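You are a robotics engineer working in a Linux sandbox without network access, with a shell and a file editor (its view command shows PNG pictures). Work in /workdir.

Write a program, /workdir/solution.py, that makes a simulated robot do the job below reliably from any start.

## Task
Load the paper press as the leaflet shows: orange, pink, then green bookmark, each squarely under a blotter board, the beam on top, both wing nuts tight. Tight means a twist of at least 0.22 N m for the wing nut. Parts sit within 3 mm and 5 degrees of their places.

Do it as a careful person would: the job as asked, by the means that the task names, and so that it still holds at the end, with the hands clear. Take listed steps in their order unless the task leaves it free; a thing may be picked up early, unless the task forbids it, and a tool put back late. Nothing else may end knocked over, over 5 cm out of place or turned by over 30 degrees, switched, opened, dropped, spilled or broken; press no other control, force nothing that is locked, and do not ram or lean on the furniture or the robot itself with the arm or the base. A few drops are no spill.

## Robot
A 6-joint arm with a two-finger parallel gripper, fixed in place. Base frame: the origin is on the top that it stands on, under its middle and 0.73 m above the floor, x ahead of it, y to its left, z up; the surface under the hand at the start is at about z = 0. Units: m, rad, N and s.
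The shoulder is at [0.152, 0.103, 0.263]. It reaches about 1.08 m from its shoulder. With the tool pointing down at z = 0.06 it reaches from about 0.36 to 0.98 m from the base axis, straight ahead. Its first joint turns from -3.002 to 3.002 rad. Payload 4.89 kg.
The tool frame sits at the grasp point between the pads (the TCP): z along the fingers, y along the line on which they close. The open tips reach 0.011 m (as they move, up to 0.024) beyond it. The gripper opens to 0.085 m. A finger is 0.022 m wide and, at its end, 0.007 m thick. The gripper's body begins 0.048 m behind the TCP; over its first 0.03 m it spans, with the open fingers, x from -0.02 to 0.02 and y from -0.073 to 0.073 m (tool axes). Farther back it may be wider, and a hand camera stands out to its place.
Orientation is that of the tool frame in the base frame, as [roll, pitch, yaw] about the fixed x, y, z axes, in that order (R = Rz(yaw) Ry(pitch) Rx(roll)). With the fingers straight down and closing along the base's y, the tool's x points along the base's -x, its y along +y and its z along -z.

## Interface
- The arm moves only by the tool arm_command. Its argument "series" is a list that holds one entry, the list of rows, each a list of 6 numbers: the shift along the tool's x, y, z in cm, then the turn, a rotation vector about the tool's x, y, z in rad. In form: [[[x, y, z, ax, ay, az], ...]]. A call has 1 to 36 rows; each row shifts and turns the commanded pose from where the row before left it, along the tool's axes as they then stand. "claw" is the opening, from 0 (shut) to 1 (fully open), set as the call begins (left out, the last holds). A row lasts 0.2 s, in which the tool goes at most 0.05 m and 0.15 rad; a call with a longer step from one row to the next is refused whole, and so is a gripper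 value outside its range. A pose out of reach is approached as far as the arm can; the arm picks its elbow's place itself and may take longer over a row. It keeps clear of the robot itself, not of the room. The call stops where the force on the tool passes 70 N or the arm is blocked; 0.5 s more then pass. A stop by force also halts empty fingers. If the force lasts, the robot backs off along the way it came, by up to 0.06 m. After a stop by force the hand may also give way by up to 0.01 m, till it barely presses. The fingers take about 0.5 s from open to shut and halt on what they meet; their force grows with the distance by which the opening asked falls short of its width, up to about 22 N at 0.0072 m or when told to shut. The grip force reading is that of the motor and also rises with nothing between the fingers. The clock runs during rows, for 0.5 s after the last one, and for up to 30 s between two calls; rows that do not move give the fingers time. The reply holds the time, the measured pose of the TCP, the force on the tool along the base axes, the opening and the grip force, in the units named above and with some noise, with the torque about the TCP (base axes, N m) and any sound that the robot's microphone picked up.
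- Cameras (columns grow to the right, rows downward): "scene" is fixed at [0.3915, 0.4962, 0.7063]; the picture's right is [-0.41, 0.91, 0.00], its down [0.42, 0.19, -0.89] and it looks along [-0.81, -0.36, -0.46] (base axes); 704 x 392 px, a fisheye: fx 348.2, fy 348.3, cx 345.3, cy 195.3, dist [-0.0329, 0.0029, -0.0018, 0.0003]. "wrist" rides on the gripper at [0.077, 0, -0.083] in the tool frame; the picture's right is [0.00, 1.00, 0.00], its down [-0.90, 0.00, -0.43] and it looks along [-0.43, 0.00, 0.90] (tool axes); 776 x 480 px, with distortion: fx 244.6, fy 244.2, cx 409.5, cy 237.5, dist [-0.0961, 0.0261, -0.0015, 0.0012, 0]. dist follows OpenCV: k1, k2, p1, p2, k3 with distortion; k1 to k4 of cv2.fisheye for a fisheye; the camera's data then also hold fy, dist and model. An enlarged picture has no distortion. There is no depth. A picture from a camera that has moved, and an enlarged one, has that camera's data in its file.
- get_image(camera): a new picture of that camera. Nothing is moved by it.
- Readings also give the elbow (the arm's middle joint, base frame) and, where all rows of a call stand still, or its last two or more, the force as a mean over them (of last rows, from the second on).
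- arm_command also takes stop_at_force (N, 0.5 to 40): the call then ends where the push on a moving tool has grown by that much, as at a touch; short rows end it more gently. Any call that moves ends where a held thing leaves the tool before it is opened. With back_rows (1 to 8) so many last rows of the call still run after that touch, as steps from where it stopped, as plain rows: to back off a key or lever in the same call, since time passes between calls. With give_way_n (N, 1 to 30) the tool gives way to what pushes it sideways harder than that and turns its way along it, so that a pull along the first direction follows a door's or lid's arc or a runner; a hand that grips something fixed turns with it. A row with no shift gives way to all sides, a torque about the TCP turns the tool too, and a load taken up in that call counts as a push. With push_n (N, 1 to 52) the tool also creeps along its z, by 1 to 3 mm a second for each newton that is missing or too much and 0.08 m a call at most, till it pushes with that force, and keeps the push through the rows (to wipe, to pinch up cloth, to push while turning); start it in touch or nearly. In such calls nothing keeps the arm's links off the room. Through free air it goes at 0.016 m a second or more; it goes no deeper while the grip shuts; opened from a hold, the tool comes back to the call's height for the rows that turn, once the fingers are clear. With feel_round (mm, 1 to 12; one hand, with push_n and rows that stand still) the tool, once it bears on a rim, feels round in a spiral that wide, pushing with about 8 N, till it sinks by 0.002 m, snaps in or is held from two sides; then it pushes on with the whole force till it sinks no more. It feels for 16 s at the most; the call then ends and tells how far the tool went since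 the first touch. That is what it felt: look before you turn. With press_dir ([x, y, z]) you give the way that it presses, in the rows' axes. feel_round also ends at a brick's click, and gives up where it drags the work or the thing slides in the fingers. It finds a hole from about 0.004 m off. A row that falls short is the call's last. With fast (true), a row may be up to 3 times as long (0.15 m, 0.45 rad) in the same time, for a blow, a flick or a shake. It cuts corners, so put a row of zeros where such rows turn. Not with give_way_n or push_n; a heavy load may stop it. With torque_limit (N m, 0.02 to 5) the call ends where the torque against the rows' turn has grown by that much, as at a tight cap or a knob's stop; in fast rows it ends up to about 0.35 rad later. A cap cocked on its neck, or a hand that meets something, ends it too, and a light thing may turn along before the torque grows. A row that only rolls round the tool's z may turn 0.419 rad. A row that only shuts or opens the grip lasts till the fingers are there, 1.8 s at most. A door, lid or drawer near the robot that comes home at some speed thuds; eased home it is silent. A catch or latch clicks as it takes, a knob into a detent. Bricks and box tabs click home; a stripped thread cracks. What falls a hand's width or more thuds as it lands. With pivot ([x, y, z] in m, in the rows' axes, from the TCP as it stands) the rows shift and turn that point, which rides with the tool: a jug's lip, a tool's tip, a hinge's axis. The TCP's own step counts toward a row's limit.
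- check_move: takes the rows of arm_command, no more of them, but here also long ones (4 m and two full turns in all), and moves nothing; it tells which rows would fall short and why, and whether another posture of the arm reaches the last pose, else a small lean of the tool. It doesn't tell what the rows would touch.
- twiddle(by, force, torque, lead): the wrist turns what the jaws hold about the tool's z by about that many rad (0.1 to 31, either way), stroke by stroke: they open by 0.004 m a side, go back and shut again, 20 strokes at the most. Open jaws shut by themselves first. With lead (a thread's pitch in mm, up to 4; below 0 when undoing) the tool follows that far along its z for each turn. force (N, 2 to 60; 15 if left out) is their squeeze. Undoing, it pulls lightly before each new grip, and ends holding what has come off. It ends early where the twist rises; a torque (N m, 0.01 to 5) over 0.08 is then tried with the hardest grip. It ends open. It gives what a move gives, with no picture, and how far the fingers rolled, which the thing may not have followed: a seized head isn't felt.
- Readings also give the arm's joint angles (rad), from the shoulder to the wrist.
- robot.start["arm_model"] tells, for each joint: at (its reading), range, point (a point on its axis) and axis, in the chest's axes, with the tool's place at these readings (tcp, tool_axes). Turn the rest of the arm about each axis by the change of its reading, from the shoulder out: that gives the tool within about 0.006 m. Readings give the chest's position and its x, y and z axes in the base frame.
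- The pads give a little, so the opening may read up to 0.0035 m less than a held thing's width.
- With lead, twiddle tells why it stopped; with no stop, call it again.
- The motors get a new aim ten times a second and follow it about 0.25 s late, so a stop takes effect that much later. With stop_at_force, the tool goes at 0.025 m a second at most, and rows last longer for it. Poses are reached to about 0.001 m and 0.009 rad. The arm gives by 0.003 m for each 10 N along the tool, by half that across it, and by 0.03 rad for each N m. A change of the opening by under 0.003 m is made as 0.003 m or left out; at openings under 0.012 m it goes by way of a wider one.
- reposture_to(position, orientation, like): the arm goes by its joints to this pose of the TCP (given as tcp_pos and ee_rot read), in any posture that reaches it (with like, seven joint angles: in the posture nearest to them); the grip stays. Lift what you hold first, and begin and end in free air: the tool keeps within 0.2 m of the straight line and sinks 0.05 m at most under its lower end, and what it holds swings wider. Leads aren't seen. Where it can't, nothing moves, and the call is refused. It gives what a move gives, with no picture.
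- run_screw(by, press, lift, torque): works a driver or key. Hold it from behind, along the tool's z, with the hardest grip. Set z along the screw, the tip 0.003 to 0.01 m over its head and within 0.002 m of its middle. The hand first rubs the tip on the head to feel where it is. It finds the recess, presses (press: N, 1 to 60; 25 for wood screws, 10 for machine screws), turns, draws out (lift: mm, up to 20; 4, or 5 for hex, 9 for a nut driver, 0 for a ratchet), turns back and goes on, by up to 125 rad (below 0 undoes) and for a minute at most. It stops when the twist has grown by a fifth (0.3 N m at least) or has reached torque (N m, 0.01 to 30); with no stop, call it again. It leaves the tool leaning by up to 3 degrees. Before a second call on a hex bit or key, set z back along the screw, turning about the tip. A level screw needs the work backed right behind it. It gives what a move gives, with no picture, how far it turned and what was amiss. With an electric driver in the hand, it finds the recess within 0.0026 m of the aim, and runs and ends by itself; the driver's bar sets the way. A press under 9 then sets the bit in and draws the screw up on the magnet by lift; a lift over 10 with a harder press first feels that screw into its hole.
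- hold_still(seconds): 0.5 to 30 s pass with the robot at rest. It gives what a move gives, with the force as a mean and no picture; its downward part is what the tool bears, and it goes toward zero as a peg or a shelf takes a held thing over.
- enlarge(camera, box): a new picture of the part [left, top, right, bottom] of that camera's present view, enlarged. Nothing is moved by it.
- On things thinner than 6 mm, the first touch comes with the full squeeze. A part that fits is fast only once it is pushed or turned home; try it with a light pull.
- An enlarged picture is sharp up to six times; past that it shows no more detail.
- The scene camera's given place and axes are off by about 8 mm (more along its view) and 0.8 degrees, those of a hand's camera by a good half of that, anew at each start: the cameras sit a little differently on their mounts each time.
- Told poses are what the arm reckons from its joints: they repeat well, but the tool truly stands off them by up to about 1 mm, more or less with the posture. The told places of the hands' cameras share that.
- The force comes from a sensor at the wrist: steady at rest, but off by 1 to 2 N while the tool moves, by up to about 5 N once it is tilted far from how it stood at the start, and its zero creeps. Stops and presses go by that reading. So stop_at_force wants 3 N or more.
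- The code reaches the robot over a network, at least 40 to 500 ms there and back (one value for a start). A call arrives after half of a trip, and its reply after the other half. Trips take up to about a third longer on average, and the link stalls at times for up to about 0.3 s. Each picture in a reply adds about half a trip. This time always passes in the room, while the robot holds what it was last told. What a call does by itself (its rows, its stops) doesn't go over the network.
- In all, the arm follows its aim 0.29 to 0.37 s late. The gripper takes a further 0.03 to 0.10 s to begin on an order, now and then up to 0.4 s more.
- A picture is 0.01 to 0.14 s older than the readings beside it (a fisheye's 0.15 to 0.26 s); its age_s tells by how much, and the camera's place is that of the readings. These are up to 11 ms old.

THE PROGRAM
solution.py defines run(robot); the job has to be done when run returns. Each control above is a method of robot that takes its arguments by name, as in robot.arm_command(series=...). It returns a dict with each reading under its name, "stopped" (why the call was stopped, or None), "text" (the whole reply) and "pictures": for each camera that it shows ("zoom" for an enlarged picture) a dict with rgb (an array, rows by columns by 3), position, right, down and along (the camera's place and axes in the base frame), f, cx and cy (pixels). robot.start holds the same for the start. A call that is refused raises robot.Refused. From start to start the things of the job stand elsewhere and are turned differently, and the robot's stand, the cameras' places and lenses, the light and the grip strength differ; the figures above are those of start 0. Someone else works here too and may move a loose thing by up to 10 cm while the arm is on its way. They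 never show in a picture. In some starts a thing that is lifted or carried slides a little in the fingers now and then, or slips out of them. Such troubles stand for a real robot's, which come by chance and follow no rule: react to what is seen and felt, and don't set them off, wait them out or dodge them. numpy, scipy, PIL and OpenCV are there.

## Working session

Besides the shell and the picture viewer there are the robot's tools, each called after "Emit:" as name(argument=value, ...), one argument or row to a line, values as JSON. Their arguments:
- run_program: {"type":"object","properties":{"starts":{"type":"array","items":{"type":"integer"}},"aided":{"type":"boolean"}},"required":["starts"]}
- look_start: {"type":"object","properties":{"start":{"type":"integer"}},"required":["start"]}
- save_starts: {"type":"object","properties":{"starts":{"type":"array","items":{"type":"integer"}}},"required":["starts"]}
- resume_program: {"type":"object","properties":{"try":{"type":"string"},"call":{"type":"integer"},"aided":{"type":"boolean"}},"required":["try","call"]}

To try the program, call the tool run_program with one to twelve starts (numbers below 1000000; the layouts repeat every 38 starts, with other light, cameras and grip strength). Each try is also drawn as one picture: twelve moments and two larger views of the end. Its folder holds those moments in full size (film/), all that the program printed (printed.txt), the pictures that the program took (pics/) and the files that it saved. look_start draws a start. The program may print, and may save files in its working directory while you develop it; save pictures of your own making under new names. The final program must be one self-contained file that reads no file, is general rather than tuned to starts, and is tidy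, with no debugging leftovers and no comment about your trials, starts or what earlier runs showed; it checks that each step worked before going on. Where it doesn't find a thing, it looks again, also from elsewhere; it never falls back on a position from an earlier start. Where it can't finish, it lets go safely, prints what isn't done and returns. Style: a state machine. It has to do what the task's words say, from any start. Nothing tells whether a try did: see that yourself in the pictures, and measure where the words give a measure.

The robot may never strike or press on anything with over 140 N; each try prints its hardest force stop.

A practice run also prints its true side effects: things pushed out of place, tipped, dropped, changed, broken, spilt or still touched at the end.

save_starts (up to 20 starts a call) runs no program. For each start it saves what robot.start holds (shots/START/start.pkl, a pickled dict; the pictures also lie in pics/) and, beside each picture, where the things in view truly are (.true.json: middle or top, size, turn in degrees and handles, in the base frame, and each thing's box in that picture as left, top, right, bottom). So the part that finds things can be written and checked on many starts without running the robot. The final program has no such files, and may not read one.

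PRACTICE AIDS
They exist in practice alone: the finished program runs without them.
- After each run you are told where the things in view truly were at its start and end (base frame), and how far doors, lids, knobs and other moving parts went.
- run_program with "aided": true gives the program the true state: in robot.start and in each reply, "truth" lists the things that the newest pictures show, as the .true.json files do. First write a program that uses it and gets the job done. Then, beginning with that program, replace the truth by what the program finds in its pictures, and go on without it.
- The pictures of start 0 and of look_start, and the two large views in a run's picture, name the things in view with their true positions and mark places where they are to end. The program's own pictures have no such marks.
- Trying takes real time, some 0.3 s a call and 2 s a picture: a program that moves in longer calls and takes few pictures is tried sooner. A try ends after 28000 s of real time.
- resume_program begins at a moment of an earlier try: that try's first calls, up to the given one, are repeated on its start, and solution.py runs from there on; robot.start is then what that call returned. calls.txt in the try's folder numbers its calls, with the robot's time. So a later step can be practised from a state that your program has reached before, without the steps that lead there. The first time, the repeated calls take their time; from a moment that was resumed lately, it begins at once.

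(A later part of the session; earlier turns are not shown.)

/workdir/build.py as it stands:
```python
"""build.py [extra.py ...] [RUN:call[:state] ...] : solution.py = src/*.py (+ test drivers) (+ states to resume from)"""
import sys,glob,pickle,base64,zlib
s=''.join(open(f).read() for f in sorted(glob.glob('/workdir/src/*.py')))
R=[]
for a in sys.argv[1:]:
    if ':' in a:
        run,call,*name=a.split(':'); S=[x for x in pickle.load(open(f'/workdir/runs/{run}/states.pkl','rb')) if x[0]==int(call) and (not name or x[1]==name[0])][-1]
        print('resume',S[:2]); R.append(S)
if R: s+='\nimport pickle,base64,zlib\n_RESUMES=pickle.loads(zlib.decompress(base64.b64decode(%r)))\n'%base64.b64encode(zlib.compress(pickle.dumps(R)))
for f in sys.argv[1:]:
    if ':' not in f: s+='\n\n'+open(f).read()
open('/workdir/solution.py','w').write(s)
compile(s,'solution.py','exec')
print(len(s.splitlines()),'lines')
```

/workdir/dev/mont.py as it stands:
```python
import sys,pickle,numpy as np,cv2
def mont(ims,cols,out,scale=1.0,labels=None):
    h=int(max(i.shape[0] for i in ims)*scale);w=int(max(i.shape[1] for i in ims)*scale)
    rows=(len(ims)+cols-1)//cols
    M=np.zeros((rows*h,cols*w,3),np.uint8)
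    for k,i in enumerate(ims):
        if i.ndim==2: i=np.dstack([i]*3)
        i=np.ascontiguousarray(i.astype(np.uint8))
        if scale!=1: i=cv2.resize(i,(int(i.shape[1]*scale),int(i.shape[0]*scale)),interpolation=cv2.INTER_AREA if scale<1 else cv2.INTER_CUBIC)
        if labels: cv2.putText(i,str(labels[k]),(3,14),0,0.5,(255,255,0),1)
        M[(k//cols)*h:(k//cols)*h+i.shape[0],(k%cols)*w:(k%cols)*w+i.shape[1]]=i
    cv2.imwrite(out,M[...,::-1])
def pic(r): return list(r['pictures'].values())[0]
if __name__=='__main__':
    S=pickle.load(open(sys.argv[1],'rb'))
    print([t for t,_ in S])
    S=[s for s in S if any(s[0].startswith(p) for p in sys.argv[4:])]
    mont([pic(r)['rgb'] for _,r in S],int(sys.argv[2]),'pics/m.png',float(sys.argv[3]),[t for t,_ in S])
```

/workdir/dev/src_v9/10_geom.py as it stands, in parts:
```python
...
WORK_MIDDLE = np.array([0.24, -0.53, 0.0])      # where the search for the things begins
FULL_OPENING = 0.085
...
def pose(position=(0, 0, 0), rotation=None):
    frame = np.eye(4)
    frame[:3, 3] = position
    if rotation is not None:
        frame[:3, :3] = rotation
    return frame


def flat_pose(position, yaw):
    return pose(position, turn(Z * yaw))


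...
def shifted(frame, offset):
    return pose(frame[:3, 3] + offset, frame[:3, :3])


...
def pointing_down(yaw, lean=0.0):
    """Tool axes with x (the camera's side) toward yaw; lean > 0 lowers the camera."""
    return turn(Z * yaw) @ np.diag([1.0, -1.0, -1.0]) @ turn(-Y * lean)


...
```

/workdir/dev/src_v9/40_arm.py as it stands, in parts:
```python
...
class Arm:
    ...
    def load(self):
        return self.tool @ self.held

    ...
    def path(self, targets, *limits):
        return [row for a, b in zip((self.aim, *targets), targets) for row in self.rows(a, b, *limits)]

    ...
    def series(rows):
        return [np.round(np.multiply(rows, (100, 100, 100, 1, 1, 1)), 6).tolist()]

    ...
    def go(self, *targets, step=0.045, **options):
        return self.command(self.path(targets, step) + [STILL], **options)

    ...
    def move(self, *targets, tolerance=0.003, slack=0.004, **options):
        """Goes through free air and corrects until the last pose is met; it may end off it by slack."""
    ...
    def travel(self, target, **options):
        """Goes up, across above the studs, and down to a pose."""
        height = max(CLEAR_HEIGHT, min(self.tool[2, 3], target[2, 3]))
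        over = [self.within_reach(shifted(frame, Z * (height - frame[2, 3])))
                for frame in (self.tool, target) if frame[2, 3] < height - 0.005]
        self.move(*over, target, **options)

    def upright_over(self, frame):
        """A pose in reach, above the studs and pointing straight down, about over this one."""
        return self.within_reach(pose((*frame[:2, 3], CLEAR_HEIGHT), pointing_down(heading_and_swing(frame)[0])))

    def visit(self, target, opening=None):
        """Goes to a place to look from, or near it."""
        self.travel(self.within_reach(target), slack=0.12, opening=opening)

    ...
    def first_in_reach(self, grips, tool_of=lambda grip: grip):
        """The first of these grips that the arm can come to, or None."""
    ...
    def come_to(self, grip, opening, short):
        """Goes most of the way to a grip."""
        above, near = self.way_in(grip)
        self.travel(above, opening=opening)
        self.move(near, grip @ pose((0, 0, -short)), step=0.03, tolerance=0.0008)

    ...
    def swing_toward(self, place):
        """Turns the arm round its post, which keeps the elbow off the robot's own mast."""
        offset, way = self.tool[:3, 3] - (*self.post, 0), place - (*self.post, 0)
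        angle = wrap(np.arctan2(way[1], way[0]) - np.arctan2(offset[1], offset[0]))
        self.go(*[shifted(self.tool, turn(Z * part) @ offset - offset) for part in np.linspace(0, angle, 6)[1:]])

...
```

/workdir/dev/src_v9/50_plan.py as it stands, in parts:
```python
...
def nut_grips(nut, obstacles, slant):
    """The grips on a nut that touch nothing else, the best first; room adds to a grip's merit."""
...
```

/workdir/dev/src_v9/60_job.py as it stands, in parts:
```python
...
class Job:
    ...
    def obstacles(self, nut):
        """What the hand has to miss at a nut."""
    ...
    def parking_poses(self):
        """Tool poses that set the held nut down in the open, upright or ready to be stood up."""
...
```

Emit:
run_program(
  starts=[400,401,402,403,404,405,406,407,408,409,410,411],
)

```text
start 400: the program ran to its end; ended at 1314 s after 937 calls; force stops 0; side effects: none; picture: runs/078_start400/film.png
truly, at the start (base frame, m): press base middle [0.245, -0.53, 0.046], turned -90.0 degrees; orange bookmark middle [0.291, -0.285, 0.017], turned -82.0 degrees; blotter board middle [0.231, -0.796, 0.02], turned -91.0 degrees; pink bookmark middle [0.372, -0.274, 0.017], turned -82.0 degrees; blotter board middle [0.313, -0.798, 0.02], turned -91.0 degrees; green bookmark middle [0.21, -0.296, 0.017], turned -82.0 degrees; blotter board middle [0.395, -0.799, 0.02], turned -91.0 degrees; press beam middle [0.415, -0.53, 0.017], turned -90.0 degrees; wing nut middle [0.107, -0.638, 0.009], turned -22.0 degrees; wing nut middle [0.323, -0.654, 0.009], turned 58.0 degrees; bookmark rest middle [0.291, -0.285, 0.008], turned -82.0 degrees; beam rest middle [0.385, -0.53, 0.008], turned -90.0 degrees
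truly, at the end (base frame, m): press base middle [0.245, -0.529, 0.046], turned -90.0 degrees; blotter board middle [0.246, -0.53, 0.035], turned -90.0 degrees; blotter board middle [0.245, -0.53, 0.045], turned -90.0 degrees; blotter board middle [0.245, -0.53, 0.055], turned -90.0 degrees; press beam middle [0.245, -0.529, 0.068], turned -90.0 degrees; wing nut middle [0.245, -0.626, 0.088], turned 78.0 degrees; wing nut middle [0.245, -0.432, 0.088], turned 136.0 degrees; beam rest middle [0.385, -0.53, 0.008], turned -90.0 degrees; bookmark rest middle [0.291, -0.285, 0.008], turned -82.0 degrees; blotter rest middle [0.313, -0.798, 0.008], turned -91.0 degrees; press leaflet middle [0.554, -0.555, 0.133], turned -90.0 degrees
Setback: the part is caught and cannot be lifted
Setback: the held part slipped out of the fingers
Setback: there is no room to set a wing nut down
Setback: there is no room to set a wing nut down
Setback: there is no room to set a wing nut down
Setback: there is no room to set a wing nut down
Setback: the held part slipped out of the fingers
Setback: the held part slipped out of the fingers
The press is loaded and both wing nuts are tight.

start 401: the program ran to its end; ended at 934 s after 530 calls; force stops 0; side effects: none; picture: runs/078_start401/film.png
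truly, at the start (base frame, m): press base middle [0.245, -0.53, 0.046], turned -90.0 degrees; orange bookmark middle [0.32, -0.281, 0.017], turned -99.0 degrees; blotter board middle [0.204, -0.816, 0.02], turned -83.0 degrees; pink bookmark middle [0.401, -0.293, 0.017], turned -99.0 degrees; blotter board middle [0.285, -0.806, 0.02], turned -83.0 degrees; green bookmark middle [0.239, -0.268, 0.017], turned -99.0 degrees; blotter board middle [0.367, -0.796, 0.02], turned -83.0 degrees; press beam middle [0.417, -0.532, 0.017], turned -95.0 degrees; wing nut middle [0.326, -0.473, 0.009], turned 153.0 degrees; wing nut middle [0.092, -0.585, 0.009], turned -79.0 degrees; bookmark rest middle [0.32, -0.281, 0.008], turned -99.0 degrees; press leaflet middle [0.567, -0.517, 0.133], turned -90.0 degrees; beam rest middle [0.387, -0.53, 0.008], turned -95.0 degrees; orange t-shirt middle [0.301, 0.053, 0.036], its own corners (two of the hem, then the upper outer ends) [[0.305, -0.026, 0.005], [0.297, 0.046, 0.005], [0.399, 0.102, 0.005], [0.224, -0.002, 0.005]], the middle of its top edge [0.324, 0.137, 0.009], 21% lying open; shirt basket middle [0.31, 0.05, 0.043], turned 0.0 degrees
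truly, at the end (base frame, m): press base middle [0.245, -0.529, 0.046], turned -90.0 degrees; blotter board middle [0.245, -0.529, 0.035], turned -90.0 degrees; blotter board middle [0.245, -0.529, 0.045], turned -89.0 degrees; blotter board middle [0.245, -0.529, 0.055], turned -90.0 degrees; press beam middle [0.245, -0.529, 0.068], turned -90.0 degrees; wing nut middle [0.244, -0.432, 0.088], turned -43.0 degrees; wing nut middle [0.245, -0.626, 0.088], turned 100.0 degrees; beam rest middle [0.387, -0.53, 0.008], turned -95.0 degrees; bookmark rest middle [0.32, -0.281, 0.008], turned -99.0 degrees; blotter rest middle [0.285, -0.806, 0.008], turned -83.0 degrees; press leaflet middle [0.567, -0.517, 0.133], turned -90.0 degrees
The press is loaded and both wing nuts are tight.

start 402: the program ran to its end; ended at 969 s after 515 calls; force stops 0; side effects: none; picture: runs/078_start402/film.png
truly, at the start (base frame, m): press base middle [0.245, -0.48, 0.046], turned -90.0 degrees; orange bookmark middle [0.297, -0.221, 0.017], turned -97.0 degrees; blotter board middle [0.242, -0.771, 0.02], turned -87.0 degrees; pink bookmark middle [0.379, -0.231, 0.017], turned -97.0 degrees; blotter board middle [0.324, -0.766, 0.02], turned -87.0 degrees; green bookmark middle [0.216, -0.212, 0.017], turned -97.0 degrees; blotter board middle [0.405, -0.761, 0.02], turned -87.0 degrees; press beam middle [0.415, -0.48, 0.017], turned -90.0 degrees; wing nut middle [0.335, -0.368, 0.017], turned 121.0 degrees; wing nut middle [0.005, -0.611, 0.009], turned -46.0 degrees; beam rest middle [0.385, -0.48, 0.008], turned -90.0 degrees; blotter rest middle [0.324, -0.766, 0.008], turned -87.0 degrees
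truly, at the end (base frame, m): press base middle [0.245, -0.479, 0.046], turned -90.0 degrees; blotter board middle [0.245, -0.48, 0.035], turned -90.0 degrees; blotter board middle [0.246, -0.48, 0.045], turned -90.0 degrees; blotter board middle [0.246, -0.479, 0.055], turned -90.0 degrees; press beam middle [0.246, -0.479, 0.068], turned -90.0 degrees; wing nut middle [0.245, -0.576, 0.088], turned 93.0 degrees; wing nut middle [0.245, -0.382, 0.088], turned 116.0 degrees; beam rest middle [0.385, -0.48, 0.008], turned -90.0 degrees; bookmark rest middle [0.297, -0.221, 0.008], turned -97.0 degrees; blotter rest middle [0.324, -0.766, 0.008], turned -87.0 degrees; press leaflet middle [0.572, -0.453, 0.133], turned -90.0 degrees
Setback: the held part slipped out of the fingers
The press is loaded and both wing nuts are tight.

start 403: the program ran to its end; ended at 898 s after 534 calls; force stops 0; side effects: none; picture: runs/078_start403/film.png
truly, at the start (base frame, m): press base middle [0.245, -0.53, 0.046], turned -90.0 degrees; orange bookmark middle [0.319, -0.275, 0.017], turned -85.0 degrees; blotter board middle [0.22, -0.831, 0.02], turned -87.0 degrees; pink bookmark middle [0.401, -0.268, 0.017], turned -85.0 degrees; blotter board middle [0.302, -0.827, 0.02], turned -87.0 degrees; green bookmark middle [0.238, -0.282, 0.017], turned -85.0 degrees; blotter board middle [0.384, -0.823, 0.02], turned -87.0 degrees; press beam middle [0.417, -0.555, 0.017], turned -88.0 degrees; wing nut middle [0.343, -0.625, 0.017], turned 80.0 degrees; wing nut middle [0.328, -0.414, 0.009], turned -26.0 degrees
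truly, at the end (base frame, m): press base middle [0.245, -0.528, 0.046], turned -90.0 degrees; blotter board middle [0.244, -0.528, 0.035], turned -90.0 degrees; blotter board middle [0.245, -0.529, 0.045], turned -90.0 degrees; blotter board middle [0.246, -0.528, 0.055], turned -90.0 degrees; press beam middle [0.246, -0.528, 0.068], turned -90.0 degrees; wing nut middle [0.245, -0.431, 0.088], turned 152.0 degrees; wing nut middle [0.245, -0.625, 0.088], turned -88.0 degrees; beam rest middle [0.387, -0.556, 0.008], turned -88.0 degrees; bookmark rest middle [0.319, -0.275, 0.008], turned -85.0 degrees; blotter rest middle [0.302, -0.827, 0.008], turned -87.0 degrees; press leaflet middle [0.568, -0.535, 0.133], turned -88.0 degrees
Setback: the held part slipped out of the fingers
The press is loaded and both wing nuts are tight.

start 404: the program ran to its end; ended at 1170 s after 639 calls; force stops 0; side effects: none; picture: runs/078_start404/film.png
truly, at the start (base frame, m): press base middle [0.254, -0.546, 0.046], turned -87.0 degrees; orange bookmark middle [0.299, -0.278, 0.017], turned -86.0 degrees; blotter board middle [0.233, -0.805, 0.02], turned -90.0 degrees; pink bookmark middle [0.381, -0.272, 0.017], turned -86.0 degrees; blotter board middle [0.315, -0.805, 0.02], turned -90.0 degrees; green bookmark middle [0.217, -0.284, 0.017], turned -86.0 degrees; blotter board middle [0.397, -0.806, 0.02], turned -90.0 degrees; press beam middle [0.415, -0.53, 0.017], turned -90.0 degrees; wing nut middle [0.356, -0.648, 0.017], turned -97.0 degrees; wing nut middle [0.149, -0.434, 0.009], turned 1.0 degrees; beam rest middle [0.385, -0.53, 0.008], turned -90.0 degrees; blotter rest middle [0.315, -0.805, 0.008], turned -90.0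 degrees; press leaflet middle [0.566, -0.556, 0.133], turned -90.0 degrees; bookmark rest middle [0.299, -0.278, 0.008], turned -86.0 degrees
truly, at the end (base frame, m): press base middle [0.254, -0.545, 0.046], turned -87.0 degrees; blotter board middle [0.254, -0.545, 0.035], turned -87.0 degrees; blotter board middle [0.254, -0.545, 0.045], turned -87.0 degrees; blotter board middle [0.254, -0.545, 0.055], turned -87.0 degrees; press beam middle [0.255, -0.545, 0.068], turned -87.0 degrees; wing nut middle [0.259, -0.642, 0.088], turned 94.0 degrees; wing nut middle [0.249, -0.448, 0.088], turned 136.0 degrees; beam rest middle [0.385, -0.53, 0.008], turned -90.0 degrees; blotter rest middle [0.315, -0.805, 0.008], turned -90.0 degrees; bookmark rest middle [0.299, -0.278, 0.008], turned -86.0 degrees; press leaflet middle [0.566, -0.556, 0.133], turned -90.0 degrees
Setback: the held part slipped out of the fingers
Setback: the held part slipped out of the fingers
Setback: the blotter board does not lie in its place
Setback: the held part slipped out of the fingers
The press is loaded and both wing nuts are tight.

start 405: the program ran to its end; ended at 1001 s after 519 calls; force stops 0; side effects: none; picture: runs/078_start405/film.png
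truly, at the start (base frame, m): press base middle [0.25, -0.553, 0.046], turned -95.0 degrees; orange bookmark middle [0.298, -0.286, 0.017], turned -88.0 degrees; blotter board middle [0.208, -0.815, 0.02], turned -91.0 degrees; pink bookmark middle [0.38, -0.284, 0.017], turned -88.0 degrees; blotter board middle [0.29, -0.817, 0.02], turned -91.0 degrees; green bookmark middle [0.216, -0.289, 0.017], turned -88.0 degrees; blotter board middle [0.372, -0.819, 0.02], turned -91.0 degrees; press beam middle [0.415, -0.53, 0.017], turned -90.0 degrees; wing nut middle [0.367, -0.4, 0.009], turned 86.0 degrees; wing nut middle [0.337, -0.489, 0.017], turned 72.0 degrees; press leaflet middle [0.556, -0.536, 0.133], turned -90.0 degrees; bookmark rest middle [0.298, -0.286, 0.008], turned -88.0 degrees; beam rest middle [0.385, -0.53, 0.008], turned -90.0 degrees
truly, at the end (base frame, m): press base middle [0.249, -0.552, 0.046], turned -95.0 degrees; blotter board middle [0.249, -0.553, 0.035], turned -95.0 degrees; blotter board middle [0.25, -0.553, 0.045], turned -94.0 degrees; blotter board middle [0.25, -0.553, 0.055], turned -95.0 degrees; press beam middle [0.25, -0.552, 0.068], turned -94.0 degrees; wing nut middle [0.257, -0.455, 0.088], turned 127.0 degrees; wing nut middle [0.241, -0.649, 0.088], turned 92.0 degrees; beam rest middle [0.384, -0.539, 0.008], turned -90.0 degrees; bookmark rest middle [0.298, -0.286, 0.008], turned -88.0 degrees; blotter rest middle [0.29, -0.817, 0.008], turned -91.0 degrees; press leaflet middle [0.556, -0.536, 0.133], turned -90.0 degrees
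The press is loaded and both wing nuts are tight.

start 406: the program ran to its end; ended at 925 s after 573 calls; force stops 0; side effects: none; picture: runs/078_start406/film.png
truly, at the start (base frame, m): press base middle [0.251, -0.594, 0.046], turned -92.0 degrees; orange bookmark middle [0.303, -0.323, 0.017], turned -110.0 degrees; blotter board middle [0.239, -0.858, 0.02], turned -86.0 degrees; pink bookmark middle [0.38, -0.351, 0.017], turned -110.0 degrees; blotter board middle [0.321, -0.852, 0.02], turned -86.0 degrees; green bookmark middle [0.226, -0.295, 0.017], turned -110.0 degrees; blotter board middle [0.403, -0.847, 0.02], turned -86.0 degrees; press beam middle [0.415, -0.58, 0.017], turned -90.0 degrees; wing nut middle [0.344, -0.542, 0.017], turned -86.0 degrees; wing nut middle [0.352, -0.655, 0.017], turned 14.0 degrees; bookmark rest middle [0.303, -0.323, 0.008], turned -110.0 degrees; orange t-shirt middle [0.301, 0.003, 0.036], its own corners (two of the hem, then the upper outer ends) [[0.305, -0.076, 0.005], [0.297, -0.004, 0.005], [0.399, 0.052, 0.005], [0.224, -0.052, 0.005]], the middle of its top edge [0.324, 0.087, 0.009], 21% lying open; shirt basket middle [0.31, 0.0, 0.043], turned 0.0 degrees
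truly, at the end (base frame, m): press base middle [0.251, -0.593, 0.046], turned -92.0 degrees; blotter board middle [0.252, -0.594, 0.045], turned -92.0 degrees; blotter board middle [0.251, -0.594, 0.035], turned -92.0 degrees; blotter board middle [0.252, -0.594, 0.055], turned -93.0 degrees; press beam middle [0.252, -0.594, 0.068], turned -92.0 degrees; wing nut middle [0.255, -0.496, 0.088], turned 142.0 degrees; wing nut middle [0.247, -0.69, 0.088], turned 109.0 degrees; beam rest middle [0.385, -0.58, 0.008], turned -90.0 degrees; bookmark rest middle [0.303, -0.323, 0.008], turned -110.0 degrees; blotter rest middle [0.321, -0.852, 0.008], turned -86.0 degrees; press leaflet middle [0.563, -0.605, 0.133], turned -90.0 degrees
Setback: the held part slipped out of the fingers
Setback: the held part slipped out of the fingers
The press is loaded and both wing nuts are tight.

start 407: the program ran to its end; ended at 908 s after 524 calls; force stops 0; side effects: none; picture: runs/078_start407/film.png
truly, at the start (base frame, m): press base middle [0.249, -0.551, 0.046], turned -97.0 degrees; orange bookmark middle [0.317, -0.288, 0.017], turned -89.0 degrees; blotter board middle [0.21, -0.835, 0.02], turned -82.0 degrees; pink bookmark middle [0.399, -0.287, 0.017], turned -89.0 degrees; blotter board middle [0.291, -0.824, 0.02], turned -82.0 degrees; green bookmark middle [0.235, -0.289, 0.017], turned -89.0 degrees; blotter board middle [0.373, -0.813, 0.02], turned -82.0 degrees; press beam middle [0.415, -0.53, 0.017], turned -90.0 degrees; wing nut middle [0.349, -0.409, 0.017], turned -153.0 degrees; wing nut middle [0.355, -0.623, 0.017], turned -21.0 degrees
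truly, at the end (base frame, m): press base middle [0.249, -0.55, 0.046], turned -97.0 degrees; blotter board middle [0.25, -0.55, 0.035], turned -97.0 degrees; blotter board middle [0.25, -0.55, 0.045], turned -98.0 degrees; blotter board middle [0.249, -0.55, 0.055], turned -98.0 degrees; press beam middle [0.25, -0.551, 0.068], turned -97.0 degrees; wing nut middle [0.262, -0.454, 0.088], turned 149.0 degrees; wing nut middle [0.236, -0.647, 0.088], turned 85.0 degrees; beam rest middle [0.386, -0.53, 0.008], turned -90.0 degrees; bookmark rest middle [0.317, -0.288, 0.008], turned -89.0 degrees; blotter rest middle [0.291, -0.824, 0.008], turned -82.0 degrees; press leaflet middle [0.566, -0.537, 0.133], turned -93.0 degrees
The press is loaded and both wing nuts are tight.

start 408: the program ran to its end; ended at 904 s after 592 calls; force stops 0; side effects: none; picture: runs/078_start408/film.png
truly, at the start (base frame, m): press base middle [0.245, -0.58, 0.046], turned -90.0 degrees; orange bookmark middle [0.317, -0.32, 0.017], turned -98.0 degrees; blotter board middle [0.234, -0.861, 0.02], turned -83.0 degrees; pink bookmark middle [0.398, -0.331, 0.017], turned -98.0 degrees; blotter board middle [0.315, -0.851, 0.02], turned -83.0 degrees; green bookmark middle [0.235, -0.309, 0.017], turned -98.0 degrees; blotter board middle [0.396, -0.841, 0.02], turned -83.0 degrees; press beam middle [0.415, -0.58, 0.017], turned -90.0 degrees; wing nut middle [0.144, -0.535, 0.009], turned -141.0 degrees; wing nut middle [0.313, -0.676, 0.008], turned -120.0 degrees; beam rest middle [0.385, -0.58, 0.008], turned -90.0 degrees; bookmark rest middle [0.317, -0.32, 0.008], turned -98.0 degrees
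truly, at the end (base frame, m): press base middle [0.245, -0.579, 0.046], turned -90.0 degrees; blotter board middle [0.245, -0.58, 0.056], turned -90.0 degrees; blotter board middle [0.246, -0.579, 0.036], turned -90.0 degrees; press beam middle [0.246, -0.579, 0.069], turned -90.0 degrees; wing nut middle [0.245, -0.676, 0.089], turned -67.0 degrees; wing nut middle [0.245, -0.482, 0.089], turned 114.0 degrees; beam rest middle [0.385, -0.58, 0.008], turned -90.0 degrees; bookmark rest middle [0.317, -0.32, 0.008], turned -98.0 degrees; blotter rest middle [0.315, -0.851, 0.008], turned -83.0 degrees; press leaflet middle [0.57, -0.588, 0.133], turned -91.0 degrees
Setback: the held part slipped out of the fingers
Setback: the held part slipped out of the fingers
Setback: the held part slipped out of the fingers
Setback: the held part slipped out of the fingers
The press is loaded and both wing nuts are tight.

start 409: the program ran to its end; ended at 901 s after 509 calls; force stops 0; side effects: none; picture: runs/078_start409/film.png
truly, at the start (base frame, m): press base middle [0.243, -0.551, 0.046], turned -89.0 degrees; orange bookmark middle [0.312, -0.277, 0.017], turned -98.0 degrees; blotter board middle [0.222, -0.815, 0.02], turned -94.0 degrees; pink bookmark middle [0.393, -0.288, 0.017], turned -98.0 degrees; blotter board middle [0.304, -0.82, 0.02], turned -94.0 degrees; green bookmark middle [0.231, -0.265, 0.017], turned -98.0 degrees; blotter board middle [0.386, -0.826, 0.02], turned -94.0 degrees; press beam middle [0.415, -0.53, 0.017], turned -90.0 degrees; wing nut middle [0.346, -0.527, 0.017], turned -158.0 degrees; wing nut middle [0.124, -0.731, 0.009], turned 89.0 degrees
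truly, at the end (base frame, m): press base middle [0.243, -0.551, 0.046], turned -89.0 degrees; blotter board middle [0.243, -0.551, 0.035], turned -90.0 degrees; blotter board middle [0.243, -0.55, 0.045], turned -89.0 degrees; blotter board middle [0.243, -0.551, 0.055], turned -90.0 degrees; press beam middle [0.244, -0.551, 0.068], turned -89.0 degrees; wing nut middle [0.244, -0.648, 0.088], turned 92.0 degrees; wing nut middle [0.242, -0.454, 0.088], turned 156.0 degrees; beam rest middle [0.385, -0.53, 0.008], turned -90.0 degrees; blotter rest middle [0.304, -0.82, 0.008], turned -94.0 degrees; bookmark rest middle [0.312, -0.277, 0.008], turned -98.0 degrees; press leaflet middle [0.558, -0.529, 0.133], turned -91.0 degrees
The press is loaded and both wing nuts are tight.

start 410: the program ran to its end; ended at 1079 s after 638 calls; force stops 0; side effects: none; picture: runs/078_start410/film.png
truly, at the start (base frame, m): press base middle [0.245, -0.58, 0.046], turned -90.0 degrees; orange bookmark middle [0.306, -0.33, 0.017], turned -92.0 degrees; blotter board middle [0.206, -0.858, 0.02], turned -84.0 degrees; pink bookmark middle [0.388, -0.333, 0.017], turned -92.0 degrees; blotter board middle [0.288, -0.849, 0.02], turned -84.0 degrees; green bookmark middle [0.224, -0.326, 0.017], turned -92.0 degrees; blotter board middle [0.369, -0.84, 0.02], turned -84.0 degrees; press beam middle [0.415, -0.58, 0.017], turned -90.0 degrees; wing nut middle [0.135, -0.507, 0.009], turned 35.0 degrees; wing nut middle [0.346, -0.445, 0.009], turned -156.0 degrees; bookmark rest middle [0.306, -0.33, 0.008], turned -92.0 degrees; orange t-shirt middle [0.301, 0.003, 0.036], its own corners (two of the hem, then the upper outer ends) [[0.305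, -0.076, 0.005], [0.297, -0.004, 0.005], [0.399, 0.052, 0.005], [0.224, -0.052, 0.005]], the middle of its top edge [0.324, 0.087, 0.009], 21% lying open; shirt basket middle [0.31, 0.0, 0.043], turned 0.0 degrees; beam rest middle [0.385, -0.58, 0.008], turned -90.0 degrees; press leaflet middle [0.568, -0.583, 0.133], turned -92.0 degrees
truly, at the end (base frame, m): press base middle [0.245, -0.578, 0.046], turned -90.0 degrees; blotter board middle [0.245, -0.578, 0.056], turned -90.0 degrees; blotter board middle [0.244, -0.579, 0.046], turned -90.0 degrees; blotter board middle [0.245, -0.578, 0.036], turned -90.0 degrees; press beam middle [0.245, -0.579, 0.069], turned -90.0 degrees; wing nut middle [0.245, -0.481, 0.089], turned -66.0 degrees; wing nut middle [0.245, -0.675, 0.089], turned -65.0 degrees; beam rest middle [0.385, -0.58, 0.008], turned -90.0 degrees; bookmark rest middle [0.301, -0.331, 0.008], turned -92.0 degrees; blotter rest middle [0.288, -0.849, 0.008], turned -84.0 degrees; press leaflet middle [0.568, -0.583, 0.133], turned -92.0 degrees
Setback: the held part slipped out of the fingers
Setback: the held part slipped out of the fingers
Setback: the held part slipped out of the fingers
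Setback: the held part slipped out of the fingers
The press is loaded and both wing nuts are tight.

start 411: the program ran to its end; ended at 1037 s after 528 calls; force stops 0; side effects: none; picture: runs/078_start411/film.png
truly, at the start (base frame, m): press base middle [0.24, -0.482, 0.046], turned -93.0 degrees; orange bookmark middle [0.321, -0.232, 0.017], turned -91.0 degrees; blotter board middle [0.222, -0.791, 0.02], turned -82.0 degrees; pink bookmark middle [0.403, -0.234, 0.017], turned -91.0 degrees; blotter board middle [0.303, -0.779, 0.02], turned -82.0 degrees; green bookmark middle [0.239, -0.23, 0.017], turned -91.0 degrees; blotter board middle [0.384, -0.768, 0.02], turned -82.0 degrees; press beam middle [0.415, -0.48, 0.017], turned -90.0 degrees; wing nut middle [0.329, -0.621, 0.009], turned 167.0 degrees; wing nut middle [0.346, -0.377, 0.017], turned -165.0 degrees
truly, at the end (base frame, m): press base middle [0.24, -0.481, 0.046], turned -93.0 degrees; blotter board middle [0.241, -0.481, 0.035], turned -93.0 degrees; blotter board middle [0.24, -0.482, 0.045], turned -92.0 degrees; blotter board middle [0.241, -0.481, 0.055], turned -93.0 degrees; press beam middle [0.241, -0.481, 0.068], turned -93.0 degrees; wing nut middle [0.245, -0.384, 0.088], turned 133.0 degrees; wing nut middle [0.235, -0.578, 0.088], turned 95.0 degrees; beam rest middle [0.385, -0.48, 0.008], turned -90.0 degrees; bookmark rest middle [0.321, -0.232, 0.008], turned -91.0 degrees; blotter rest middle [0.303, -0.779, 0.008], turned -82.0 degrees; press leaflet middle [0.571, -0.476, 0.133], turned -89.0 degrees
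Setback: the held part slipped out of the fingers
The press is loaded and both wing nuts are tight.
```

View /workdir/runs/078_start408/film.png

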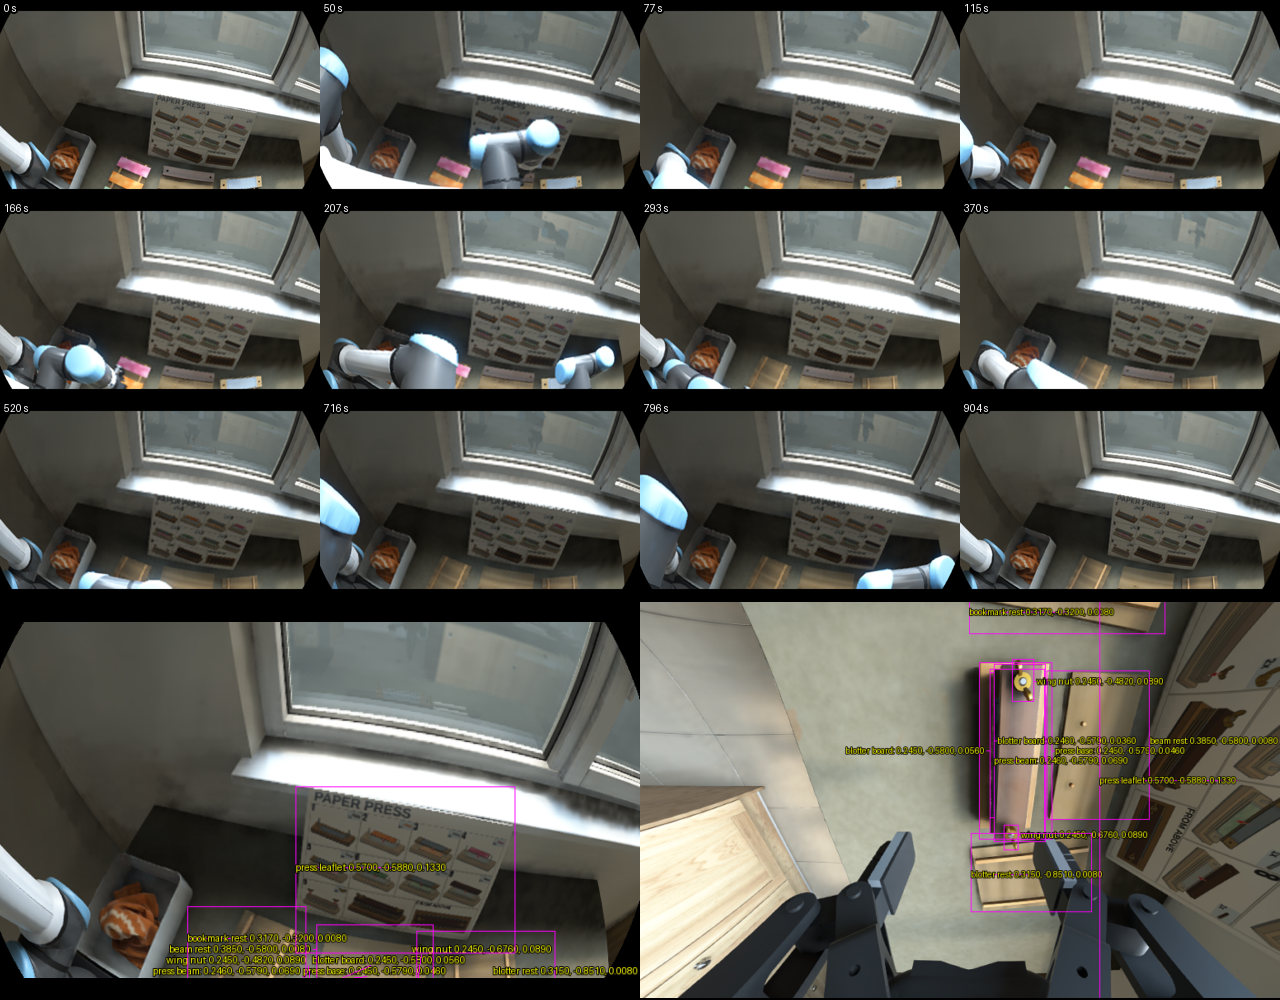

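```bash
cd /workdir && cp solution.py dev/final_078.py && ls runs/078_start400 && ls runs/078_start400/pics | wc -l && head -5 runs/078_start400/calls.txt | cut -c1-250; tail -12 runs/078_start400/calls.txt | cut -c1-250
```

```text
calls.txt
film
film.png
pics
printed.txt
solution.py
390
1 1.4 s arm_command
2 3.5 s arm_command
3 5.5 s arm_command
4 5.6 s get_image
5 7.2 s arm_command
926 1299.6 s enlarge
927 1301.3 s arm_command
928 1301.5 s enlarge
929 1305.3 s arm_command
930 1305.5 s enlarge
931 1307.0 s arm_command
932 1307.1 s enlarge
933 1308.8 s arm_command
934 1309.1 s enlarge
935 1312.0 s arm_command
936 1312.2 s enlarge
937 1313.9 s arm_command
```

```bash
cd /workdir && ls runs/078_start400/pics | head -6; python - <<'E'
import json,glob,numpy as np,os
calls=[l.split() for l in open('/workdir/runs/078_start400/calls.txt')]
pc=[c for c in calls if c[3] in('enlarge','get_image')]
F=sorted(glob.glob('/workdir/runs/078_start400/pics/*.json'))
F=[f for f in F if 'true' not in f]
print(len(pc),len(F))
for i,f in enumerate(F):
    d=json.load(open(f)); print(os.path.basename(f)[:-5],np.round(np.array(d['position'])*1e3).astype(int), end=' | ')
    if i%4==3: print()
E
```

```text
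000_scene.json
000_scene.png
000_wrist.json
000_wrist.png
005_wrist.json
005_wrist.png
193 195
000_scene [ 396 -646  542] | 000_wrist [  -9 -426  361] | 005_wrist [ 301 -529  486] | 007_zoom [ 291 -530  436] | 
010_zoom [ 324 -451  253] | 012_zoom [ 145 -451  254] | 015_zoom [ 168 -558  254] | 017_zoom [ 244 -470  336] | 
020_zoom [ 321 -528  253] | 022_zoom [ 243 -461  233] | 025_zoom [ 292 -280  436] | 027_zoom [ 269 -761  436] | 
030_zoom [ 398 -463  222] | 032_zoom [ 433 -464  223] | 034_zoom [ 362 -632  220] | 037_zoom [ 282 -633  220] | 
039_zoom [ 322 -543  220] | 061_zoom [  99 -503  215] | 063_zoom [  20 -502  215] | 065_zoom [  60 -413  215] | 
087_zoom [ 130 -433  220] | 089_zoom [  50 -433  220] | 091_zoom [  90 -342  220] | 093_zoom [ 148 -616  220] | 
096_zoom [  68 -617  220] | 098_zoom [ 108 -526  219] | 118_zoom [ 100 -583  221] | 120_zoom [  20 -583  220] | 
122_zoom [  60 -492  220] | 124_zoom [ 291 -528  437] | 127_zoom [ 236 -227  222] | 129_zoom [ 281 -220  222] | 
141_zoom [ 244 -470  248] | 143_zoom [ 237 -226  223] | 145_zoom [ 282 -220  222] | 153_zoom [ 276 -183  137] | 
156_zoom [ 134 -428  147] | 158_zoom [ 134 -428  147] | 161_zoom [ 245 -427  138] | 166_zoom [ 245 -470  247] | 
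169_zoom [ 291 -528  436] | 171_zoom [ 187 -730  223] | 173_zoom [ 233 -730  223] | 181_zoom [ 232 -719  139] | 
184_zoom [ 136 -452  152] | 185_zoom [ 136 -452  152] | 190_zoom [ 245 -453  203] | 192_zoom [ 245 -453  193] | 
197_zoom [ 246 -470  248] | 200_zoom [ 318 -215  222] | 202_zoom [ 363 -209  222] | 209_zoom [ 361 -197  136] | 
212_zoom [ 134 -452  156] | 214_zoom [ 134 -452  156] | 216_zoom [ 246 -452  149] | 221_zoom [ 246 -471  248] | 
224_zoom [ 187 -730  223] | 226_zoom [ 232 -731  223] | 227_wrist [ 232 -731  223] | 230_zoom [ 270 -732  222] | 
232_zoom [ 315 -732  222] | 239_zoom [ 313 -720  138] | 242_zoom [ 134 -453  161] | 243_zoom [ 134 -453  161] | 
246_zoom [ 244 -452  199] | 248_zoom [ 244 -452  189] | 253_zoom [ 244 -470  247] | 255_zoom [ 157 -238  224] | 
257_zoom [ 200 -231  222] | 265_zoom [ 199 -219  136] | 268_zoom [ 134 -452  166] | 269_zoom [ 134 -452  166] | 
271_zoom [ 245 -453  158] | 276_zoom [ 245 -470  248] | 279_zoom [ 188 -730  223] | 281_zoom [ 233 -731  223] | 
282_wrist [ 233 -731  222] | 284_zoom [ 351 -732  223] | 286_zoom [ 396 -734  223] | 294_zoom [ 396 -721  139] | 
297_zoom [ 134 -452  172] | 298_zoom [ 134 -452  172] | 302_zoom [ 245 -453  200] | 304_zoom [ 245 -452  191] | 
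310_zoom [ 244 -470  248] | 312_zoom [ 397 -464  224] | 314_zoom [ 433 -464  222] | 321_zoom [ 415 -452  137] | 
324_zoom [ 388 -453  186] | 325_zoom [ 388 -453  186] | 330_zoom [ 245 -453  206] | 332_zoom [ 245 -453  213] | 
334_zoom [ 245 -454  202] | 339_zoom [ 245 -470  247] | 341_zoom [ 130 -439  218] | 343_zoom [  50 -439  218] | 
345_zoom [  90 -348  218] | 355_zoom [ 180 -390  216] | 420_zoom [ 284 -415  301] | 422_zoom [ 205 -415  301] | 
424_zoom [ 244 -324  301] | 426_zoom [ 285 -609  301] | 428_zoom [ 204 -609  302] | 430_zoom [ 245 -518  301] | 
432_zoom [ 244 -470  247] | 435_zoom [  99 -588  217] | 437_zoom [  20 -588  216] | 439_zoom [  60 -498  217] | 
453_zoom [ 285 -415  301] | 455_zoom [ 205 -415  301] | 457_zoom [ 244 -324  302] | 459_zoom [ 286 -609  302] | 
462_zoom [ 205 -609  302] | 464_zoom [ 245 -518  301] | 466_zoom [ 244 -470  247] | 468_zoom [ 195 -599  218] | 
470_zoom [ 116 -599  218] | 472_zoom [ 156 -509  218] | 473_wrist [ 156 -509  218] | 475_zoom [ 292 -529  436] | 
477_zoom [ 291 -278  435] | 479_zoom [ 271 -761  436] | 481_zoom [  71 -580  436] | 483_zoom [  15 -504  220] | 
485_zoom [  15 -504  220] | 487_zoom [  54 -415  220] | 580_zoom [ 284 -415  303] | 582_zoom [ 203 -415  300] | 
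584_zoom [ 244 -324  301] | 587_zoom [ 285 -609  301] | 589_zoom [ 205 -609  302] | 591_zoom [ 246 -519  302] | 
593_zoom [ 245 -469  246] | 595_zoom [  13 -507  218] | 597_zoom [  15 -507  218] | 599_zoom [  52 -419  218] | 
691_zoom [ 285 -415  302] | 693_zoom [ 204 -414  300] | 695_zoom [ 244 -324  301] | 697_zoom [ 284 -609  300] | 
699_zoom [ 204 -609  302] | 701_zoom [ 245 -518  301] | 703_zoom [ 244 -469  247] | 705_zoom [  13 -512  219] | 
707_zoom [  13 -512  219] | 709_zoom [  50 -423  218] | 728_zoom [ 284 -414  302] | 730_zoom [ 204 -414  301] | 
732_zoom [ 244 -325  301] | 734_zoom [ 284 -608  301] | 736_zoom [ 205 -609  302] | 738_zoom [ 245 -519  301] | 
740_zoom [ 245 -469  248] | 742_zoom [  78 -517  218] | 744_zoom [  11 -517  218] | 746_zoom [  48 -427  218] | 
747_wrist [  48 -427  218] | 749_zoom [  53 -495  220] | 751_zoom [  20 -495  220] | 753_zoom [  58 -404  220] | 
772_zoom [ 285 -414  301] | 774_zoom [ 205 -414  301] | 776_zoom [ 244 -325  301] | 778_zoom [ 286 -608  301] | 
780_zoom [ 205 -609  302] | 782_zoom [ 245 -518  301] | 784_zoom [ 244 -469  248] | 786_zoom [ 102 -503  218] | 
788_zoom [  22 -502  218] | 790_zoom [  62 -412  218] | 791_wrist [  62 -412  218] | 794_zoom [  40 -444  220] | 
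796_zoom [  41 -444  219] | 798_zoom [  80 -354  220] | 821_zoom [  99 -503  215] | 823_zoom [  19 -502  215] | 
825_zoom [  60 -413  215] | 843_zoom [ 101 -503  221] | 845_zoom [  20 -502  221] | 847_zoom [  61 -413  220] | 
856_zoom [ 180 -583  216] | 922_zoom [ 284 -414  301] | 924_zoom [ 204 -415  301] | 926_zoom [ 244 -325  301] | 
928_zoom [ 285 -608  301] | 930_zoom [ 206 -608  301] | 932_zoom [ 245 -519  301] | 934_zoom [ 244 -470  247] | 
983_zoom [ 285 -414  301] | 985_zoom [ 205 -414  301] | 987_zoom [ 244 -324  301] | 989_zoom [ 285 -608  300] | 
991_zoom [ 205 -608  302] | 993_zoom [ 246 -518  301] | 995_zoom [ 244 -470  247] | 
```

```bash
cd /workdir && python - <<'E'
import cv2,numpy as np
ims=[]
for n in ['437_zoom','439_zoom','473_wrist','481_zoom','483_zoom','487_zoom','595_zoom','599_zoom','705_zoom','709_zoom','747_wrist','751_zoom','791_wrist','796_zoom','823_zoom']:
    im=cv2.imread(f'runs/078_start400/pics/{n}.png'); im=cv2.resize(im,(300,230)); cv2.putText(im,n,(4,16),0,.55,(0,0,255),2); ims.append(im)
cv2.imwrite('dev/view.png',np.vstack([np.hstack(ims[i:i+5]) for i in (0,5,10)]))
E
awk '$1>=412 && $1<=560' runs/078_start400/calls.txt | awk '{printf "%s:%s:%s ",$1,$2,substr($4,1,5)}'
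```

```text
412:668.0:arm_c 413:668.2:enlar 414:669.7:arm_c 415:669.8:enlar 416:671.5:arm_c 417:671.7:enlar 418:674.5:arm_c 419:674.6:enlar 420:676.5:arm_c 421:676.6:enlar 422:678.1:arm_c 423:678.3:enlar 424:680.0:arm_c 425:680.1:enlar 426:680.5:get_i 427:684.7:arm_c 428:684.8:enlar 429:687.3:arm_c 430:687.4:enlar 431:690.9:arm_c 432:691.0:enlar 433:693.6:arm_c 434:693.7:enlar 435:698.0:arm_c 436:698.1:enlar 437:699.5:arm_c 438:699.6:enlar 439:701.3:arm_c 440:701.4:enlar 441:702.4:check 442:702.8:check 443:704.2:arm_c 444:706.1:arm_c 445:707.3:arm_c 446:709.5:arm_c 447:711.4:arm_c 448:713.4:arm_c 449:714.5:arm_c 450:714.6:check 451:714.7:check 452:714.9:check 453:715.0:check 454:715.1:check 455:715.3:check 456:715.4:check 457:715.5:check 458:715.7:check 459:715.8:check 460:715.9:check 461:716.1:check 462:716.2:check 463:716.3:check 464:716.5:check 465:716.6:check 466:716.7:check 467:716.9:check 468:717.0:check 469:717.2:check 470:717.3:check 471:717.5:check 472:717.6:check 473:717.7:check 474:717.9:check 475:718.0:check 476:718.1:check 477:718.3:check 478:718.4:check 479:718.6:check 480:718.7:check 481:718.8:check 482:719.0:check 483:719.1:check 484:719.2:check 485:719.4:check 486:719.5:check 487:719.7:check 488:719.8:check 489:719.9:check 490:720.1:check 491:720.2:check 492:720.4:check 493:720.5:check 494:720.7:check 495:720.9:check 496:721.0:check 497:721.1:check 498:721.3:check 499:721.4:check 500:721.6:check 501:721.7:check 502:721.9:check 503:722.0:check 504:722.2:check 505:722.3:check 506:722.4:check 507:722.5:check 508:722.7:check 509:722.8:check 510:723.0:check 511:723.1:check 512:723.2:check 513:723.4:check 514:723.5:check 515:723.7:check 516:723.8:check 517:723.9:check 518:724.1:check 519:724.2:check 520:724.3:check 521:724.5:check 522:724.6:check 523:724.8:check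 524:724.9:check 525:725.0:check 526:728.0:arm_c 527:729.6:arm_c 528:731.1:arm_c 529:732.5:arm_c 530:733.6:arm_c 531:736.4:arm_c 532:736.5:enlar 533:738.0:arm_c 534:738.2:enlar 535:739.9:arm_c 536:740.0:enlar 537:743.6:arm_c 538:743.8:enlar 539:745.3:arm_c 540:745.4:enlar 541:747.1:arm_c 542:747.3:enlar 543:750.1:arm_c 544:750.2:enlar 545:752.5:arm_c 546:752.7:enlar 547:754.0:arm_c 548:754.1:enlar 549:755.9:arm_c 550:756.0:enlar 551:757.4:check 552:757.8:check 553:759.3:arm_c 554:761.1:arm_c 555:763.3:arm_c 556:765.2:arm_c 557:767.2:arm_c 558:768.4:arm_c 559:768.6:check 560:768.7:check 
```

View /workdir/dev/view.png

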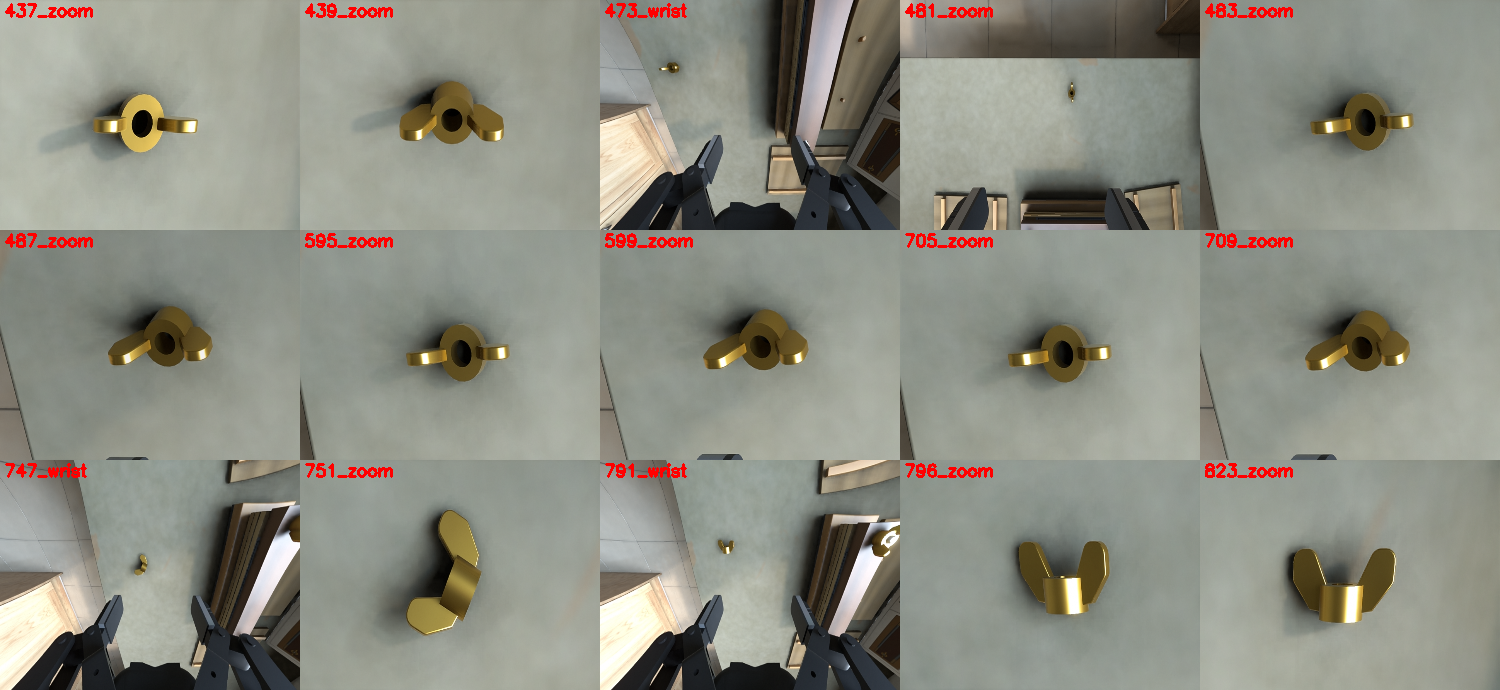

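```bash
cd /workdir && cat > dev/t_400.py <<'E'
exec(open('/workdir/dev/lib.py').read())
import json
def px_ray(n,uv):
    d=json.load(open(f'/workdir/runs/078_start400/pics/{n}.json')); im=cv2.imread(f'/workdir/runs/078_start400/pics/{n}.png')
    u,v=uv[0]*im.shape[1]/300,uv[1]*im.shape[0]/230
    r=np.array(d['along'])+np.array(d['right'])*(u-d['cx'])/d['f']+np.array(d['down'])*(v-d['cy'])/d['f']
    p=np.array(d['position']); return p+r*(0.011-p[2])/r[2]
print(px_ray('483_zoom',(166,121)),px_ray('595_zoom',(162,122)),px_ray('705_zoom',(163,122)),px_ray('483_zoom',(113,127))-px_ray('483_zoom',(212,120)))
E
python dev/t_400.py
```

```text
[-0.03 -0.52  0.01] [-0.03 -0.52  0.01] [-0.03 -0.53  0.01] [-0.04 -0.    0.  ]
```

```bash
cd /workdir && cat > dev/x_park.py <<'E'
def run(robot):
    j=Job(robot); a=j.arm
    a.go(shifted(a.tool, Z * max(0.35 - a.tool[2, 3], 0))); a.swing_toward(WORK_MIDDLE)
    a.visit(pose(WORK_MIDDLE + (0.1, 0, 0.38), pointing_down(np.pi, -0.4)), FULL_OPENING)
    j.press=flat_pose((.245,-.53,.03),np.pi/2); j.layers=7
    for x,y,yaw in ((-.03,-.52,.08),(-.03,-.52,1.5),(-.01,-.45,.5),(.04,-.38,2.3),(-.04,-.62,1.)):
        j.nut=flat_pose((x,y,0),yaw)
        j.grip=g=a.first_in_reach(nut_grips(j.nut,j.obstacles(j.nut),0),lambda g:g.tool)
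        if g is None: print(x,y,'no grip'); continue
        a.come_to(g.tool,g.opening,.022); a.move(shifted(g.tool@pose((0,0,-.02)),.02*Z),slack=.03)
        a.held=g.held; P=list(j.parking_poses()); a.held=None
        print((x,y,yaw),'tool',np.round(a.tool[:3,3],3),'z',np.round(a.tool[:3,2],2),'x',np.round(a.tool[:3,0],2),'roll',round(a.roll,2),len(P),'over',np.round(a.upright_over(a.tool)[:3,3],3))
        for way in [(a.upright_over(a.tool),)]+[(a.upright_over(a.tool),a.upright_over(t),shifted(t,.05*Z),t) for t in P[:1]]:
            print('   ',len(a.path(way,.2,.4)),robot.check_move(series=a.series(a.path(way,.2,.4)))['text'][:170].replace('\n',' '))
        try: a.travel(a.upright_over(a.tool),step=.035); print('    travel ok')
        except Setback as e: print('    travel',e,np.round(a.tool[:3,3],3))
E
python build.py dev/x_park.py
```

```text
2085 lines
```

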